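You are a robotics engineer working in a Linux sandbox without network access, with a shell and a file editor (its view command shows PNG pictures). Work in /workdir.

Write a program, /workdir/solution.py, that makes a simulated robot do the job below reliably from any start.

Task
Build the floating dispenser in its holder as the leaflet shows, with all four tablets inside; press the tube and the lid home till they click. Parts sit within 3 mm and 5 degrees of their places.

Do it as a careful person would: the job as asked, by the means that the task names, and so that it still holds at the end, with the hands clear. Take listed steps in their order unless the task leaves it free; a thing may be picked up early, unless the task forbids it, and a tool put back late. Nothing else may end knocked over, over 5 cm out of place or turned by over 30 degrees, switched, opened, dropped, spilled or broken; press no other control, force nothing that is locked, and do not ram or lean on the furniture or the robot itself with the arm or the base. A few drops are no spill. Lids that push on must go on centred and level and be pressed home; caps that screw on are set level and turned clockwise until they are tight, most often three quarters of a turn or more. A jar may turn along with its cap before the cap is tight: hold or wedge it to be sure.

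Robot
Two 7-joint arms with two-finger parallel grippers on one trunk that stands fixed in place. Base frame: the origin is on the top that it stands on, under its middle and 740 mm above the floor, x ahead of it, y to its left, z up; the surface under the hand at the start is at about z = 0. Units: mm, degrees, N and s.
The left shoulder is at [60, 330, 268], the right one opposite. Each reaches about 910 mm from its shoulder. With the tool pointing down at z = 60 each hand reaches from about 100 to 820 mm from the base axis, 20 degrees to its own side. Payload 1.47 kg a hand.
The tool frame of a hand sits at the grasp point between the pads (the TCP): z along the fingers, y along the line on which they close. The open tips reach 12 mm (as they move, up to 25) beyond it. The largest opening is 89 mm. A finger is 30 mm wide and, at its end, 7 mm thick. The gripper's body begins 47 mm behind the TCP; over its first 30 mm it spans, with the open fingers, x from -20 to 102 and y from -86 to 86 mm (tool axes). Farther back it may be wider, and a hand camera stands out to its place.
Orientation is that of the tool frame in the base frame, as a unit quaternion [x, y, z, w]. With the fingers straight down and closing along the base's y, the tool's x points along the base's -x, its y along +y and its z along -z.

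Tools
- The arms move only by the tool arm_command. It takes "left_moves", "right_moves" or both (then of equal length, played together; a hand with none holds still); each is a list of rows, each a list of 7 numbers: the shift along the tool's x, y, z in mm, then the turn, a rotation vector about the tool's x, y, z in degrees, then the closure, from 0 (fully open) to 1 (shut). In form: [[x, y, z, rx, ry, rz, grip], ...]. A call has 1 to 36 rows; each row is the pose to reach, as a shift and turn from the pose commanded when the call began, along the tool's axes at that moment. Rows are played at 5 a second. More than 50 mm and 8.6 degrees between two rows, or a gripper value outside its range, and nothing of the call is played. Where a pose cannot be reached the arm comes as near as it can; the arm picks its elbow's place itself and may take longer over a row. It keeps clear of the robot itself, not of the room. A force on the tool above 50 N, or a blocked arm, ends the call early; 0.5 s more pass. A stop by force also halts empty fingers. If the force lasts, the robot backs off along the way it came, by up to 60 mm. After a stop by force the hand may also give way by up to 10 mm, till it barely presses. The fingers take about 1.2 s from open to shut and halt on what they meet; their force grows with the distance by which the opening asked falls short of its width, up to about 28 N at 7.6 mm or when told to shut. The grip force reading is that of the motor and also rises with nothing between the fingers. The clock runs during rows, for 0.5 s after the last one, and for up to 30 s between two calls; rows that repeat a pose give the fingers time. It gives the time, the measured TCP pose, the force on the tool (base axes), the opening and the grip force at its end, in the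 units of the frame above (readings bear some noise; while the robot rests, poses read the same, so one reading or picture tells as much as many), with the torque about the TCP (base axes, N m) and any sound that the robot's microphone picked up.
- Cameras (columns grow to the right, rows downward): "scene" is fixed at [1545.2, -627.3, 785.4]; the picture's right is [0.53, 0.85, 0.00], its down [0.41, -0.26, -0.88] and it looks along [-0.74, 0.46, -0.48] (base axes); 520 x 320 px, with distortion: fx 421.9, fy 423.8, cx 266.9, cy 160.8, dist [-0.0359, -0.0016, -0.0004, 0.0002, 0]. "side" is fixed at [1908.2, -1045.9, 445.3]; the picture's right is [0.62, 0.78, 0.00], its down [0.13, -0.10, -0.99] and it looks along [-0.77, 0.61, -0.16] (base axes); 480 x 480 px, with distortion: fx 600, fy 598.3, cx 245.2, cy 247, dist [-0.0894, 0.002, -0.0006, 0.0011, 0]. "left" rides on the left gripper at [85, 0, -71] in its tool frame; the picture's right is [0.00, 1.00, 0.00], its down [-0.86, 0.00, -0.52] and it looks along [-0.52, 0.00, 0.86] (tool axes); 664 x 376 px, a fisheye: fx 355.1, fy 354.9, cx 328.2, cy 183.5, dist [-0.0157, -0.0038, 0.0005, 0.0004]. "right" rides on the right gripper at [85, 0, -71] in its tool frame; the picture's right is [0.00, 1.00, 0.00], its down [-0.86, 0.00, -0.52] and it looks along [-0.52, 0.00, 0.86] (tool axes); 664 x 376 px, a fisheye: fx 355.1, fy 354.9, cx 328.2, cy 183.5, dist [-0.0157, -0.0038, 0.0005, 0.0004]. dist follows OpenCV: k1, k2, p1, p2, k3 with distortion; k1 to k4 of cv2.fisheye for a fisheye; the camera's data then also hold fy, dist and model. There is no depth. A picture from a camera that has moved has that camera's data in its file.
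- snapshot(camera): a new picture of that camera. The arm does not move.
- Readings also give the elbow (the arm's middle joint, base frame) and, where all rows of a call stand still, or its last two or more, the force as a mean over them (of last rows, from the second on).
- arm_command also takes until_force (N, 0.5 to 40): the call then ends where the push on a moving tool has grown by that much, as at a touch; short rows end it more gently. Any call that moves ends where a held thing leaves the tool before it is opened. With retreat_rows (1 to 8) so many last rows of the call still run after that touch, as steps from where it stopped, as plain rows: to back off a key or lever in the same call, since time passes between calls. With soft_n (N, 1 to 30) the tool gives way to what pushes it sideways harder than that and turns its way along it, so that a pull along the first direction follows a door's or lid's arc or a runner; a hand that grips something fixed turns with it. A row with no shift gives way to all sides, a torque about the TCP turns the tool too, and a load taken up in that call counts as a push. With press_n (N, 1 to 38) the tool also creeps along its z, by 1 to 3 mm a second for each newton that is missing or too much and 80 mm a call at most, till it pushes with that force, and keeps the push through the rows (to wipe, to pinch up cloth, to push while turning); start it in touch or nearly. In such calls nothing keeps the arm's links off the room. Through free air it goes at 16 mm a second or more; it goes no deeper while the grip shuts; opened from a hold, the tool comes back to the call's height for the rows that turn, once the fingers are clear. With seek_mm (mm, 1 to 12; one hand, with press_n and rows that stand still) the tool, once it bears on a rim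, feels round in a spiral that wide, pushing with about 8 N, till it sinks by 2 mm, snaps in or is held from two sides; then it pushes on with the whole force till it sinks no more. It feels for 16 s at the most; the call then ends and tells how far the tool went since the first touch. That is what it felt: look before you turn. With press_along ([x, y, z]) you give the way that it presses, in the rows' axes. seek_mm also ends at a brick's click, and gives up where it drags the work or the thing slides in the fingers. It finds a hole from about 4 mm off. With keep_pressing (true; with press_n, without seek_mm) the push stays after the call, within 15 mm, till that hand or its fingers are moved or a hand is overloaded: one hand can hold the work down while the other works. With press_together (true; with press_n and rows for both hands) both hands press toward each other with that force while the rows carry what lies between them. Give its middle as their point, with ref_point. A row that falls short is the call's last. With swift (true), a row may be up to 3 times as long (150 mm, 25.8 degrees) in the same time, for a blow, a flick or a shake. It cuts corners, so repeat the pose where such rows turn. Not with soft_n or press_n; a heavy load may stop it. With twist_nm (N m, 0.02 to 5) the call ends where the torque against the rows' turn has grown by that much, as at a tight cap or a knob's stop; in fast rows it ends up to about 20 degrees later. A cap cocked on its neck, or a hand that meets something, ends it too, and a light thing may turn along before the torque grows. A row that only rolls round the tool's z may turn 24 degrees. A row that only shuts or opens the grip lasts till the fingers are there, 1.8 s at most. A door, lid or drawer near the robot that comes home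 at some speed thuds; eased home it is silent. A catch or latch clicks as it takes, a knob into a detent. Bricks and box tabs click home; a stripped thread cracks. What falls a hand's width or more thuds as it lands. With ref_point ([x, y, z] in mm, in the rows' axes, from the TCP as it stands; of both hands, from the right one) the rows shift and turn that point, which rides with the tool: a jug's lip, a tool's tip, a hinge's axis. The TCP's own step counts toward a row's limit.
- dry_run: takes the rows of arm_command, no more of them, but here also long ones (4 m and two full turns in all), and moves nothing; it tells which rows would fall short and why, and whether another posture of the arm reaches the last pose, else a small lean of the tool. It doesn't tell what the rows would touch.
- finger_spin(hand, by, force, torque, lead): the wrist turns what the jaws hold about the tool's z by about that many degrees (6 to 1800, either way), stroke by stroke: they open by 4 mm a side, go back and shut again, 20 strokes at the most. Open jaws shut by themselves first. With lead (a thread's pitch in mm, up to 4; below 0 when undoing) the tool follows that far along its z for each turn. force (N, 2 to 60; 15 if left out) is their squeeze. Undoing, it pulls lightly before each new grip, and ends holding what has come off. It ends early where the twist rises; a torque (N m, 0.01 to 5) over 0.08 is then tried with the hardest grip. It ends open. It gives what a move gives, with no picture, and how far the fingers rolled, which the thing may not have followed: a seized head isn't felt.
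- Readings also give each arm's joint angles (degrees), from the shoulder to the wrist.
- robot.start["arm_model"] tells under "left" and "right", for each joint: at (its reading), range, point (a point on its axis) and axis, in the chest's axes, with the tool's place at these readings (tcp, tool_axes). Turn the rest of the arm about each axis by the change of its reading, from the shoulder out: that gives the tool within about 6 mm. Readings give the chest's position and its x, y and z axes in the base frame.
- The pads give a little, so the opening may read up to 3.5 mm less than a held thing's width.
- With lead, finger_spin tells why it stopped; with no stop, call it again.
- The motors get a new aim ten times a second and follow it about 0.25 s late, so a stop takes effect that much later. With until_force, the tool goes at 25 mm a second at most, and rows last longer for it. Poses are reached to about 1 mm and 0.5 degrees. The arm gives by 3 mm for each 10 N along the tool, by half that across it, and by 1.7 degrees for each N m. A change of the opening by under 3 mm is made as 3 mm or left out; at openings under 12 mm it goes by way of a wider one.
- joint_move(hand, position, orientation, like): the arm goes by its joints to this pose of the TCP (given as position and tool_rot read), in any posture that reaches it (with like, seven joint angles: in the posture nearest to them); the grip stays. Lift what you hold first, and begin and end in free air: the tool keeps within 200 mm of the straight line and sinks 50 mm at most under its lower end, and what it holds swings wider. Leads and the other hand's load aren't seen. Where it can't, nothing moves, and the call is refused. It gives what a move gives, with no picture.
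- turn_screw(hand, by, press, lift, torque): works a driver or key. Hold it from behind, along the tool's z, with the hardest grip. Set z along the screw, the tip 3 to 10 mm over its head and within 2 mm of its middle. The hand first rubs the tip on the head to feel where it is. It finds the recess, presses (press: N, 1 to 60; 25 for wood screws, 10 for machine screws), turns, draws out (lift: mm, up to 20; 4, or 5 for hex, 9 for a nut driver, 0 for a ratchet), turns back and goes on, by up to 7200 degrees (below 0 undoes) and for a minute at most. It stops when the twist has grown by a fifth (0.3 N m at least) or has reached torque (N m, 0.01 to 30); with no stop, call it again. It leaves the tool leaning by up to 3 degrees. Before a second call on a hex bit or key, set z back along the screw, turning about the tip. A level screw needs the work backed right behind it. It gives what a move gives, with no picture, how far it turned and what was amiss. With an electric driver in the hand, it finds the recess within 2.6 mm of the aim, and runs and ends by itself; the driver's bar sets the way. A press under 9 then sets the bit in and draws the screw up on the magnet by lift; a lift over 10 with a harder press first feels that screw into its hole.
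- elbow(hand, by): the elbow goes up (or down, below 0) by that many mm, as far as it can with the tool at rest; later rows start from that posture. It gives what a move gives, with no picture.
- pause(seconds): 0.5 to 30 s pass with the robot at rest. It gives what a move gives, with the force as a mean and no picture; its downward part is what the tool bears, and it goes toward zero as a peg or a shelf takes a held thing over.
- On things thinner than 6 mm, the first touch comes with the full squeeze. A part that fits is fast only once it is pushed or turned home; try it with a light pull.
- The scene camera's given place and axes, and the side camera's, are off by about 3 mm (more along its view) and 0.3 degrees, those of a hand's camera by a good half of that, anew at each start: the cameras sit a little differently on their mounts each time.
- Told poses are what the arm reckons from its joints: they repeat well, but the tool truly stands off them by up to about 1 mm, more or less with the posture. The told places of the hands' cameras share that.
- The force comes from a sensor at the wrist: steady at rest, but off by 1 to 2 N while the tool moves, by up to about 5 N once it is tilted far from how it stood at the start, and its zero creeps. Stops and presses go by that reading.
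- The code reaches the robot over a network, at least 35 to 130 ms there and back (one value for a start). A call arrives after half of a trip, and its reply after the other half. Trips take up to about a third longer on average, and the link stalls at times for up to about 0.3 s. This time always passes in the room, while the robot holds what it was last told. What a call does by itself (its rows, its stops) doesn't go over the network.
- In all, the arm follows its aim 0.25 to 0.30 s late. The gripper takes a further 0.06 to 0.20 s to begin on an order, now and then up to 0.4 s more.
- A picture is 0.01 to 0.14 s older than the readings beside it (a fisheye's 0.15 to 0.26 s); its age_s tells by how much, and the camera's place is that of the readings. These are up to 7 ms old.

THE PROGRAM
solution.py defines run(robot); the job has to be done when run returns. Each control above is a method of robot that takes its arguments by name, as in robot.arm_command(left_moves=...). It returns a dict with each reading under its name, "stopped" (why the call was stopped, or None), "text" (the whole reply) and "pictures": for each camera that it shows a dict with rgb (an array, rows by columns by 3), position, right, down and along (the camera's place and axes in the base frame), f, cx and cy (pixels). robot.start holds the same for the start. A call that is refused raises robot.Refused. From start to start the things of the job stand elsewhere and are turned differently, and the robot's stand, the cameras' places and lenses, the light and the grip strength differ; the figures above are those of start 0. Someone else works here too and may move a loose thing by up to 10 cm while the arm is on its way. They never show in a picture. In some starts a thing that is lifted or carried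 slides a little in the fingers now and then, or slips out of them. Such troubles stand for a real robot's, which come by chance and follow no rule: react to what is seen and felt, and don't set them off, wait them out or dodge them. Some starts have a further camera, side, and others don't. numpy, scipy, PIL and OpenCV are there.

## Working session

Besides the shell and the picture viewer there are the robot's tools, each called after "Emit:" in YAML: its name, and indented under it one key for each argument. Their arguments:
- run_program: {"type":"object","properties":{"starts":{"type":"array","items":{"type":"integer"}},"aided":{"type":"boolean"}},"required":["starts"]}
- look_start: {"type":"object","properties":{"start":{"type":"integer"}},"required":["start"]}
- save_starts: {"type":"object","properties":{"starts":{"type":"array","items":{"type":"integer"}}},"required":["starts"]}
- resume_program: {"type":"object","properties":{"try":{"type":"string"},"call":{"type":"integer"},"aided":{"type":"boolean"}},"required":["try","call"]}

Start 0 reads:
clock: 0.0
left_position: [426.0, 180.7, 264.3]
left_tool_rot: [0.001, 1.0, 0.0, 0.0]
left_wrist_force: [0.0, 0.0, 0.0]
left_torque: [0.0, 0.0, 0.0]
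left_gripper_width: 88.7
left_grasp_force: 0.1
left_joint angles: [38.6, -16.1, -14.8, 127.0, -4.4, 68.7, -154.1]
left_elbow: [43.0, 361.0, 564.1]
right_position: [366.8, -136.0, 353.6]
right_tool_rot: [0.0, 1.0, 0.0, 0.0]
right_wrist_force: [0.0, 0.0, 0.0]
right_torque: [0.0, 0.0, 0.0]
right_gripper_width: 88.7
right_grasp_force: 0.1
right_joint angles: [59.1, -24.0, -20.9, 117.9, -8.4, 84.8, -139.4]
right_elbow: [38.2, -402.8, 556.0]
chest position: [-0.1, 0.0, 268.0]
chest axes: [[1.0, -0.0004, 0.0], [0.0004, 1.0, 0.0], [0.0, 0.0, 1.0]]
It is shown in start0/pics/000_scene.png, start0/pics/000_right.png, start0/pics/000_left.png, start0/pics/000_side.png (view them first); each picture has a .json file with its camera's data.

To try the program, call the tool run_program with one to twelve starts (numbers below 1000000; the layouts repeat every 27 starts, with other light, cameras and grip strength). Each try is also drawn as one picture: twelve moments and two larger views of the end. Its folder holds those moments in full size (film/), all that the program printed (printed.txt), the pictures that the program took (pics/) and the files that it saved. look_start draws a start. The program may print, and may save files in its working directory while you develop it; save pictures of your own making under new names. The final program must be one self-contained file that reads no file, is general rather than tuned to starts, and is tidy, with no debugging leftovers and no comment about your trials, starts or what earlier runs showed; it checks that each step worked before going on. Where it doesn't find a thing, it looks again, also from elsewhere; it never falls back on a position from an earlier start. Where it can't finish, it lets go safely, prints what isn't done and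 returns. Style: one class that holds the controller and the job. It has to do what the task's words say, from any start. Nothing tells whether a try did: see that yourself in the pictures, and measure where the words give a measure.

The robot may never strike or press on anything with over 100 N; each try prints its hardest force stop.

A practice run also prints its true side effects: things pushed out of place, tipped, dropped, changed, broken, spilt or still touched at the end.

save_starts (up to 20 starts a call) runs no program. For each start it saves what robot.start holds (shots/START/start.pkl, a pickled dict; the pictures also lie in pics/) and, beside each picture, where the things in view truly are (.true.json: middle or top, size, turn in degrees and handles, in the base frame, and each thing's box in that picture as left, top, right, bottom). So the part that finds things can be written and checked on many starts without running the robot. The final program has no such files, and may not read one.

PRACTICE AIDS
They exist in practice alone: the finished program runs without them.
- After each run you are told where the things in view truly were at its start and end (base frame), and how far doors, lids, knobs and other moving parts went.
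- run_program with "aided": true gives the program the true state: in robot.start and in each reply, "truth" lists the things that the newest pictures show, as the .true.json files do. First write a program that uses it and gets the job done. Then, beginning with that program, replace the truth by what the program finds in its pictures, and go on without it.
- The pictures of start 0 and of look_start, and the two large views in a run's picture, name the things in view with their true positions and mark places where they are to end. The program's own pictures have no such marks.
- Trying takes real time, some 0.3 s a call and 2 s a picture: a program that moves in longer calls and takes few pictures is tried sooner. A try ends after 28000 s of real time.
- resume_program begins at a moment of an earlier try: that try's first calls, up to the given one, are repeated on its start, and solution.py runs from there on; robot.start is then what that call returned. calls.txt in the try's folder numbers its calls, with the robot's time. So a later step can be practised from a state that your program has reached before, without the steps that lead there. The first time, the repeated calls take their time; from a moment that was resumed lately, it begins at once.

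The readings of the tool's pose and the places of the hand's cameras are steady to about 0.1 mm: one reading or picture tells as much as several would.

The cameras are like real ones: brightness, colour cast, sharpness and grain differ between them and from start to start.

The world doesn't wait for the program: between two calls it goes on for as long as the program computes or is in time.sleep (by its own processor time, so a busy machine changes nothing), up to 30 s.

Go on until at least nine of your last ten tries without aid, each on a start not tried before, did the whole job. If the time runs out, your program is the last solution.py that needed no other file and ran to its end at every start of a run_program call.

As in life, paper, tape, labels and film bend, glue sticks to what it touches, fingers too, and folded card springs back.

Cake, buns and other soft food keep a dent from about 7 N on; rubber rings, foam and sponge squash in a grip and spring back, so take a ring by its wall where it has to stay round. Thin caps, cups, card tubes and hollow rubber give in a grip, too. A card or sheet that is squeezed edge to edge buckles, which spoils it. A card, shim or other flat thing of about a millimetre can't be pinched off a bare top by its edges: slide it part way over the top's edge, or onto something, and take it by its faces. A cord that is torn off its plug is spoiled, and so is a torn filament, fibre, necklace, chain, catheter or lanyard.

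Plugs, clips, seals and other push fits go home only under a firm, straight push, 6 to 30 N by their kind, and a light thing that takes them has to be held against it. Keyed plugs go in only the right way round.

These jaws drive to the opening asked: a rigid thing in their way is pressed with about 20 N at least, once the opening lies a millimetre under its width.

```bash
cd /workdir; ls -laR . | head -60; nproc; free -g; python3 -c "import cv2, scipy, numpy; print(cv2.__version__, scipy.__version__, numpy.__version__)"; pip list 2>/dev/null
```

```text
.:
total 16
drwxr-xr-x  4 agent agent 4096 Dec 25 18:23 .
drwxr-xr-x 22 root  root  4096 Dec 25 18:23 ..
drwxr-xr-x  2 agent agent 4096 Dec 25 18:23 pics
drwxr-xr-x  3 agent agent 4096 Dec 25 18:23 start0

./pics:
total 8
drwxr-xr-x 2 agent agent 4096 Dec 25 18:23 .
drwxr-xr-x 4 agent agent 4096 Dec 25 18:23 ..

./start0:
total 12
drwxr-xr-x 3 agent agent 4096 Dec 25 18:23 .
drwxr-xr-x 4 agent agent 4096 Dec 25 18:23 ..
drwxr-xr-x 2 agent agent 4096 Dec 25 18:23 pics

./start0/pics:
total 1228
drwxr-xr-x 2 agent agent   4096 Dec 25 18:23 .
drwxr-xr-x 3 agent agent   4096 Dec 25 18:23 ..
-rw-r--r-- 1 agent agent    271 Jan  1  1970 000_left.json
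-rw-r--r-- 1 agent agent 293114 Jan  1  1970 000_left.png
-rw-r--r-- 1 agent agent    269 Jan  1  1970 000_right.json
-rw-r--r-- 1 agent agent 365017 Jan  1  1970 000_right.png
-rw-r--r-- 1 agent agent    275 Jan  1  1970 000_scene.json
-rw-r--r-- 1 agent agent 214218 Jan  1  1970 000_scene.png
-rw-r--r-- 1 agent agent    275 Jan  1  1970 000_side.json
-rw-r--r-- 1 agent agent 348998 Jan  1  1970 000_side.png
2
               total        used        free      shared  buff/cache   available
Mem:               3           0           3           0           0           3
Swap:              0           0           0
4.12.0 1.16.1 2.3.5
```

View /workdir/start0/pics/000_scene.png

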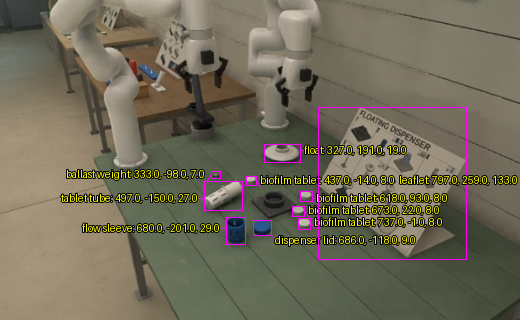

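View /workdir/start0/pics/000_right.png

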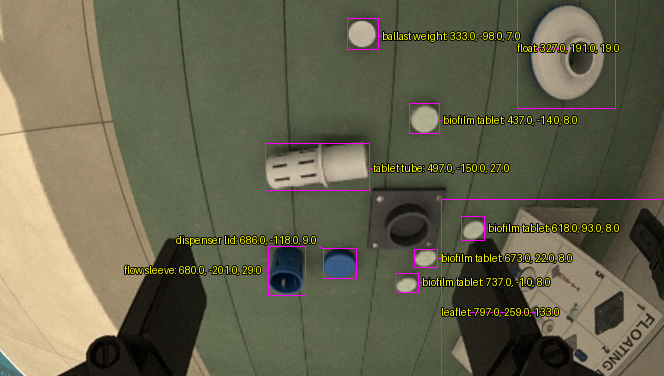

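View /workdir/start0/pics/000_left.png

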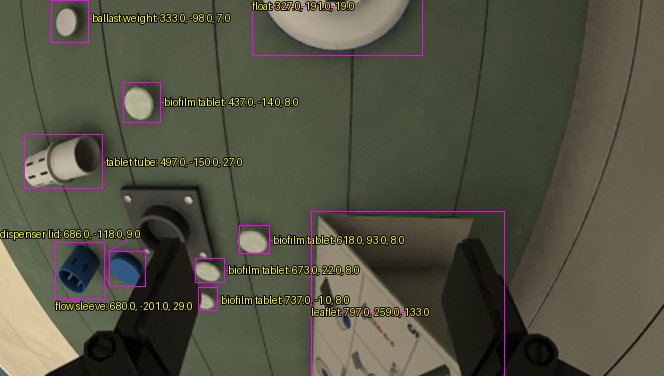

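View /workdir/start0/pics/000_side.png

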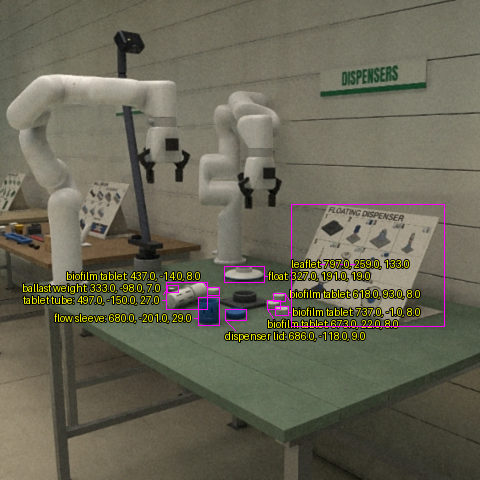

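Emit:
save_starts:
  starts: [0,1,2,3,4,5,6,7,8,9,10,11,12,13,14,15,16,17,18,19]

```text
shots/0: start.pkl, pics/000_scene.true.json, pics/000_right.true.json, pics/000_left.true.json, pics/000_side.true.json
shots/1: start.pkl, pics/000_scene.true.json, pics/000_right.true.json, pics/000_left.true.json, pics/000_side.true.json
shots/2: start.pkl, pics/000_scene.true.json, pics/000_right.true.json, pics/000_left.true.json, pics/000_side.true.json
shots/3: start.pkl, pics/000_scene.true.json, pics/000_right.true.json, pics/000_left.true.json, pics/000_side.true.json
shots/4: start.pkl, pics/000_scene.true.json, pics/000_right.true.json, pics/000_left.true.json, pics/000_side.true.json
shots/5: start.pkl, pics/000_scene.true.json, pics/000_right.true.json, pics/000_left.true.json, pics/000_side.true.json
shots/6: start.pkl, pics/000_scene.true.json, pics/000_right.true.json, pics/000_left.true.json, pics/000_side.true.json
shots/7: start.pkl, pics/000_scene.true.json, pics/000_right.true.json, pics/000_left.true.json, pics/000_side.true.json
shots/8: start.pkl, pics/000_scene.true.json, pics/000_right.true.json, pics/000_left.true.json, pics/000_side.true.json
shots/9: start.pkl, pics/000_scene.true.json, pics/000_right.true.json, pics/000_left.true.json, pics/000_side.true.json
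shots/10: start.pkl, pics/000_scene.true.json, pics/000_right.true.json, pics/000_left.true.json, pics/000_side.true.json
shots/11: start.pkl, pics/000_scene.true.json, pics/000_right.true.json, pics/000_left.true.json, pics/000_side.true.json
shots/12: start.pkl, pics/000_scene.true.json, pics/000_right.true.json, pics/000_left.true.json, pics/000_side.true.json
shots/13: start.pkl, pics/000_scene.true.json, pics/000_right.true.json, pics/000_left.true.json, pics/000_side.true.json
shots/14: start.pkl, pics/000_scene.true.json, pics/000_right.true.json, pics/000_left.true.json, pics/000_side.true.json
shots/15: start.pkl, pics/000_scene.true.json, pics/000_right.true.json, pics/000_left.true.json, pics/000_side.true.json
shots/16: start.pkl, pics/000_scene.true.json, pics/000_right.true.json, pics/000_left.true.json, pics/000_side.true.json
shots/17: start.pkl, pics/000_scene.true.json, pics/000_right.true.json, pics/000_left.true.json, pics/000_side.true.json
shots/18: start.pkl, pics/000_scene.true.json, pics/000_right.true.json, pics/000_left.true.json, pics/000_side.true.json
shots/19: start.pkl, pics/000_scene.true.json, pics/000_right.true.json, pics/000_left.true.json, pics/000_side.true.json
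```

```bash
cd /workdir; for f in start0/pics/*.json; do echo $f; cat $f; echo; done; ls -R shots | head -40
```

```text
start0/pics/000_left.json
{"position": [340.9, 180.7, 334.6], "right": [0.0016, 1.0, -0.0004], "down": [0.8562, -0.0011, 0.5165], "along": [0.5165, -0.0012, -0.8562], "f": 355.1, "cx": 328.2, "cy": 183.5, "fy": 354.9, "dist": [-0.0157, -0.0038, 0.0005, 0.0004], "model": "fisheye", "age_s": 0.245}
start0/pics/000_right.json
{"position": [281.5, -136.0, 424.3], "right": [0.0004, 1.0, -0.0009], "down": [0.8566, 0.0002, 0.516], "along": [0.516, -0.0011, -0.8566], "f": 355.1, "cx": 328.2, "cy": 183.5, "fy": 354.9, "dist": [-0.0157, -0.0038, 0.0005, 0.0004], "model": "fisheye", "age_s": 0.203}
start0/pics/000_scene.json
{"position": [1545.2, -627.3, 785.4], "right": [0.5282, 0.8491, 0.0], "down": [0.4101, -0.2551, -0.8757], "along": [-0.7435, 0.4625, -0.4829], "f": 421.9, "cx": 266.9, "cy": 160.8, "fy": 423.8, "dist": [-0.0359, -0.0016, -0.0004, 0.0002, 0], "model": "radial", "age_s": 0.06}
start0/pics/000_side.json
{"position": [1908.2, -1045.9, 445.3], "right": [0.6202, 0.7844, 0.0], "down": [0.1283, -0.1015, -0.9865], "along": [-0.7738, 0.6119, -0.1636], "f": 600.0, "cx": 245.2, "cy": 247.0, "fy": 598.3, "dist": [-0.0894, 0.002, -0.0006, 0.0011, 0], "model": "radial", "age_s": 0.117}
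shots:
0
1
10
11
12
13
14
15
16
17
18
19
2
3
4
5
6
7
8
9

shots/0:
pics
start.pkl

shots/0/pics:
000_left.json
000_left.png
000_left.true.json
000_right.json
000_right.png
000_right.true.json
000_scene.json
000_scene.png
000_scene.true.json
000_side.json
000_side.png
000_side.true.json
```

Emit:
save_starts:
  starts: [20,21,22,23,24,25,26,27,28,29,30,31,32,33,34,35,36,37,38,39]

```text
shots/20: start.pkl, pics/000_scene.true.json, pics/000_right.true.json, pics/000_left.true.json, pics/000_side.true.json
shots/21: start.pkl, pics/000_scene.true.json, pics/000_right.true.json, pics/000_left.true.json, pics/000_side.true.json
shots/22: start.pkl, pics/000_scene.true.json, pics/000_right.true.json, pics/000_left.true.json, pics/000_side.true.json
shots/23: start.pkl, pics/000_scene.true.json, pics/000_right.true.json, pics/000_left.true.json, pics/000_side.true.json
shots/24: start.pkl, pics/000_scene.true.json, pics/000_right.true.json, pics/000_left.true.json, pics/000_side.true.json
shots/25: start.pkl, pics/000_scene.true.json, pics/000_right.true.json, pics/000_left.true.json, pics/000_side.true.json
shots/26: start.pkl, pics/000_scene.true.json, pics/000_right.true.json, pics/000_left.true.json, pics/000_side.true.json
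shots/27: start.pkl, pics/000_scene.true.json, pics/000_right.true.json, pics/000_left.true.json, pics/000_side.true.json
shots/28: start.pkl, pics/000_scene.true.json, pics/000_right.true.json, pics/000_left.true.json, pics/000_side.true.json
shots/29: start.pkl, pics/000_scene.true.json, pics/000_right.true.json, pics/000_left.true.json, pics/000_side.true.json
shots/30: start.pkl, pics/000_scene.true.json, pics/000_right.true.json, pics/000_left.true.json, pics/000_side.true.json
shots/31: start.pkl, pics/000_scene.true.json, pics/000_right.true.json, pics/000_left.true.json, pics/000_side.true.json
shots/32: start.pkl, pics/000_scene.true.json, pics/000_right.true.json, pics/000_left.true.json, pics/000_side.true.json
shots/33: start.pkl, pics/000_scene.true.json, pics/000_right.true.json, pics/000_left.true.json, pics/000_side.true.json
shots/34: start.pkl, pics/000_scene.true.json, pics/000_right.true.json, pics/000_left.true.json, pics/000_side.true.json
shots/35: start.pkl, pics/000_scene.true.json, pics/000_right.true.json, pics/000_left.true.json, pics/000_side.true.json
shots/36: start.pkl, pics/000_scene.true.json, pics/000_right.true.json, pics/000_left.true.json, pics/000_side.true.json
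shots/37: start.pkl, pics/000_scene.true.json, pics/000_right.true.json, pics/000_left.true.json, pics/000_side.true.json
shots/38: start.pkl, pics/000_scene.true.json, pics/000_right.true.json, pics/000_left.true.json, pics/000_side.true.json
shots/39: start.pkl, pics/000_scene.true.json, pics/000_right.true.json, pics/000_left.true.json, pics/000_side.true.json
```

```bash
cd /workdir; cat shots/0/pics/000_scene.true.json; echo; python3 -c "
import pickle
s=pickle.load(open('shots/0/start.pkl','rb'))
for k,v in s.items():
    if k=='pictures':
        for c,p in v.items(): print(c,{a:(b if a!='rgb' else b.shape) for a,b in p.items()})
    else: print(k,':',v)
"
```

```text
{"time_s": 0.0, "things": [{"name": "flow sleeve", "centre": [680.0, -201.0, 29.0], "size": [52.0, 52.0, 58.0], "yaw": -107.0, "tilt": 0, "foot_top_z": [0.0, 58.0], "box": [226, 217, 245, 244]}, {"name": "ballast weight", "centre": [333.0, -98.0, 7.0], "size": [34.0, 34.0, 13.0], "yaw": -118.0, "tilt": 0, "foot_top_z": [0.0, 13.0], "box": [211, 171, 220, 178]}, {"name": "biofilm tablet", "centre": [618.0, 93.0, 8.0], "size": [36.0, 36.0, 16.0], "yaw": 31.0, "tilt": 0, "foot_top_z": [0.0, 16.0], "box": [300, 191, 312, 201]}, {"name": "biofilm tablet", "centre": [737.0, -1.0, 8.0], "size": [36.0, 36.0, 16.0], "yaw": -122.0, "tilt": 0, "foot_top_z": [0.0, 16.0], "box": [298, 218, 310, 229]}, {"name": "biofilm tablet", "centre": [437.0, -14.0, 8.0], "size": [36.0, 36.0, 16.0], "yaw": 80.0, "tilt": 0, "foot_top_z": [0.0, 16.0], "box": [246, 176, 256, 185]}, {"name": "biofilm tablet", "centre": [673.0, 22.0, 8.0], "size": [36.0, 36.0, 16.0], "yaw": -109.0, "tilt": 0, "foot_top_z": [0.0, 16.0], "box": [292, 206, 304, 216]}, {"name": "float", "centre": [327.0, 191.0, 19.0], "size": [137.0, 137.0, 38.0], "yaw":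 103.0, "tilt": 0, "foot_top_z": [0.0, 38.0], "box": [264, 144, 300, 162]}, {"name": "tablet tube", "centre": [497.0, -150.0, 27.0], "size": [56.0, 56.0, 125.0], "yaw": -79.0, "tilt": 85, "foot_top_z": [-6.0, 61.0], "box": [204, 181, 242, 210]}, {"name": "dispenser lid", "centre": [686.0, -118.0, 9.0], "size": [53.0, 53.0, 17.0], "yaw": -25.0, "tilt": 0, "foot_top_z": [0.0, 17.0], "box": [253, 220, 271, 235]}, {"name": "leaflet", "centre": [797.0, 259.0, 133.0], "size": [420.0, 193.0, 265.0], "yaw": -3.0, "tilt": 0, "foot_top_z": [0.0, 265.0], "box": [318, 107, 466, 259]}]}
stopped : None
text : clock: 0.0
left_position: [426.0, 180.7, 264.3]
left_tool_rot: [0.001, 1.0, 0.0, 0.0]
left_wrist_force: [0.0, 0.0, 0.0]
left_torque: [0.0, 0.0, 0.0]
left_gripper_width: 88.7
left_grasp_force: 0.1
left_joint angles: [38.6, -16.1, -14.8, 127.0, -4.4, 68.7, -154.1]
left_elbow: [43.0, 361.0, 564.1]
right_position: [366.8, -136.0, 353.6]
right_tool_rot: [0.0, 1.0, 0.0, 0.0]
right_wrist_force: [0.0, 0.0, 0.0]
right_torque: [0.0, 0.0, 0.0]
right_gripper_width: 88.7
right_grasp_force: 0.1
right_joint angles: [59.1, -24.0, -20.9, 117.9, -8.4, 84.8, -139.4]
right_elbow: [38.2, -402.8, 556.0]
chest position: [-0.1, 0.0, 268.0]
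chest axes: [[1.0, -0.0004, 0.0], [0.0004, 1.0, 0.0], [0.0, 0.0, 1.0]]
clock : 0.0
left_position : [426.0, 180.7, 264.3]
left_tool_rot : [0.001, 1.0, 0.0, 0.0]
left_wrist_force : [0.0, 0.0, 0.0]
left_torque : [0.0, 0.0, 0.0]
left_gripper_width : 88.7
left_grasp_force : 0.1
left_joint angles : [38.6, -16.1, -14.8, 127.0, -4.4, 68.7, -154.1]
left_elbow : [43.0, 361.0, 564.1]
right_position : [366.8, -136.0, 353.6]
right_tool_rot : [0.0, 1.0, 0.0, 0.0]
right_wrist_force : [0.0, 0.0, 0.0]
right_torque : [0.0, 0.0, 0.0]
right_gripper_width : 88.7
right_grasp_force : 0.1
right_joint angles : [59.1, -24.0, -20.9, 117.9, -8.4, 84.8, -139.4]
right_elbow : [38.2, -402.8, 556.0]
chest position : [-0.1, 0.0, 268.0]
chest axes : [[1.0, -0.0004, 0.0], [0.0004, 1.0, 0.0], [0.0, 0.0, 1.0]]
scene {'position': array([1545.2, -627.3,  785.4]), 'right': array([0.5282, 0.8491, 0.    ]), 'down': array([ 0.4101, -0.2551, -0.8757]), 'along': array([-0.7435,  0.4625, -0.4829]), 'f': 421.9, 'cx': 266.9, 'cy': 160.8, 'fy': 423.8, 'dist': array([-0.0359, -0.0016, -0.0004,  0.0002,  0.    ]), 'model': 'radial', 'age_s': 0.06, 'rgb': (320, 520, 3)}
right {'position': array([ 281.5, -136. ,  424.3]), 'right': array([ 4.e-04,  1.e+00, -9.e-04]), 'down': array([8.566e-01, 2.000e-04, 5.160e-01]), 'along': array([ 0.516 , -0.0011, -0.8566]), 'f': 355.1, 'cx': 328.2, 'cy': 183.5, 'fy': 354.9, 'dist': array([-0.0157, -0.0038,  0.0005,  0.0004]), 'model': 'fisheye', 'age_s': 0.203, 'rgb': (376, 664, 3)}
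left {'position': array([340.9, 180.7, 334.6]), 'right': array([ 1.6e-03,  1.0e+00, -4.0e-04]), 'down': array([ 0.8562, -0.0011,  0.5165]), 'along': array([ 0.5165, -0.0012, -0.8562]), 'f': 355.1, 'cx': 328.2, 'cy': 183.5, 'fy': 354.9, 'dist': array([-0.0157, -0.0038,  0.0005,  0.0004]), 'model': 'fisheye', 'age_s': 0.245, 'rgb': (376, 664, 3)}
side {'position': array([ 1908.2, -1045.9,   445.3]), 'right': array([0.6202, 0.7844, 0.    ]), 'down': array([ 0.1283, -0.1015, -0.9865]), 'along': array([-0.7738,  0.6119, -0.1636]), 'f': 600.0, 'cx': 245.2, 'cy': 247.0, 'fy': 598.3, 'dist': array([-0.0894,  0.002 , -0.0006,  0.0011,  0.    ]), 'model': 'radial', 'age_s': 0.117, 'rgb': (480, 480, 3)}
arm_model : {'left': {'at': [38.65, -16.12, -14.82, 127.01, -4.38, 68.66, -154.06], 'range': [[-175.0, 175.0], [-116.0, 118.0], [-175.0, 175.0], [-3.0, 181.0], [-175.0, 175.0], [-95.0, 178.0], [-175.0, 175.0]], 'point': [[60.0, 330.0, 0.0], [60.0, 330.0, 0.0], [-3.6, 380.8, 281.5], [42.9, 360.9, 295.6], [357.6, 214.1, 242.9], [357.6, 214.1, 242.9], [425.9, 180.8, 145.9]], 'axis': [[0.0, 0.0, -1.0], [0.6245, 0.781, 0.0], [0.2169, -0.1734, -0.9607], [0.4118, 0.9085, -0.071], [-0.8373, 0.408, 0.364], [0.4381, 0.8989, 0.0001], [0.0, -0.0001, 1.0]], 'slides': [False, False, False, False, False, False, False], 'tcp': [425.9, 180.8, -3.9], 'tool_axes': [[-1.0, 0.0007, 0.0], [0.0007, 1.0, 0.0001], [0.0, 0.0001, -1.0]]}, 'right': {'at': [59.12, -24.0, -20.93, 117.9, -8.39, 84.77, -139.38], 'range': [[-175.0, 175.0], [-116.0, 118.0], [-175.0, 175.0], [-3.0, 181.0], [-175.0, 175.0], [-95.0, 178.0], [-175.0, 175.0]], 'point': [[60.0, -330.0, 0.0], [60.0, -330.0, 0.0], [-1.2, -432.3, 267.7], [37.9, -403.5, 287.6], [309.4, -185.3, 332.6], [309.4, -185.3, 332.6], [367.1, -135.9, 235.6]], 'axis': [[0.0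, 0.0, 1.0], [-0.8582, 0.5133, 0.0], [-0.2088, -0.3491, 0.9135], [-0.6342, 0.7594, 0.1453], [0.7556, 0.6485, -0.0917], [-0.6513, 0.7588, -0.0001], [-0.0004, -0.0004, -1.0]], 'slides': [False, False, False, False, False, False, False], 'tcp': [367.0, -135.9, 85.8], 'tool_axes': [[-1.0, -0.0002, 0.0004], [-0.0002, 1.0, -0.0004], [-0.0004, -0.0004, -1.0]]}}
```

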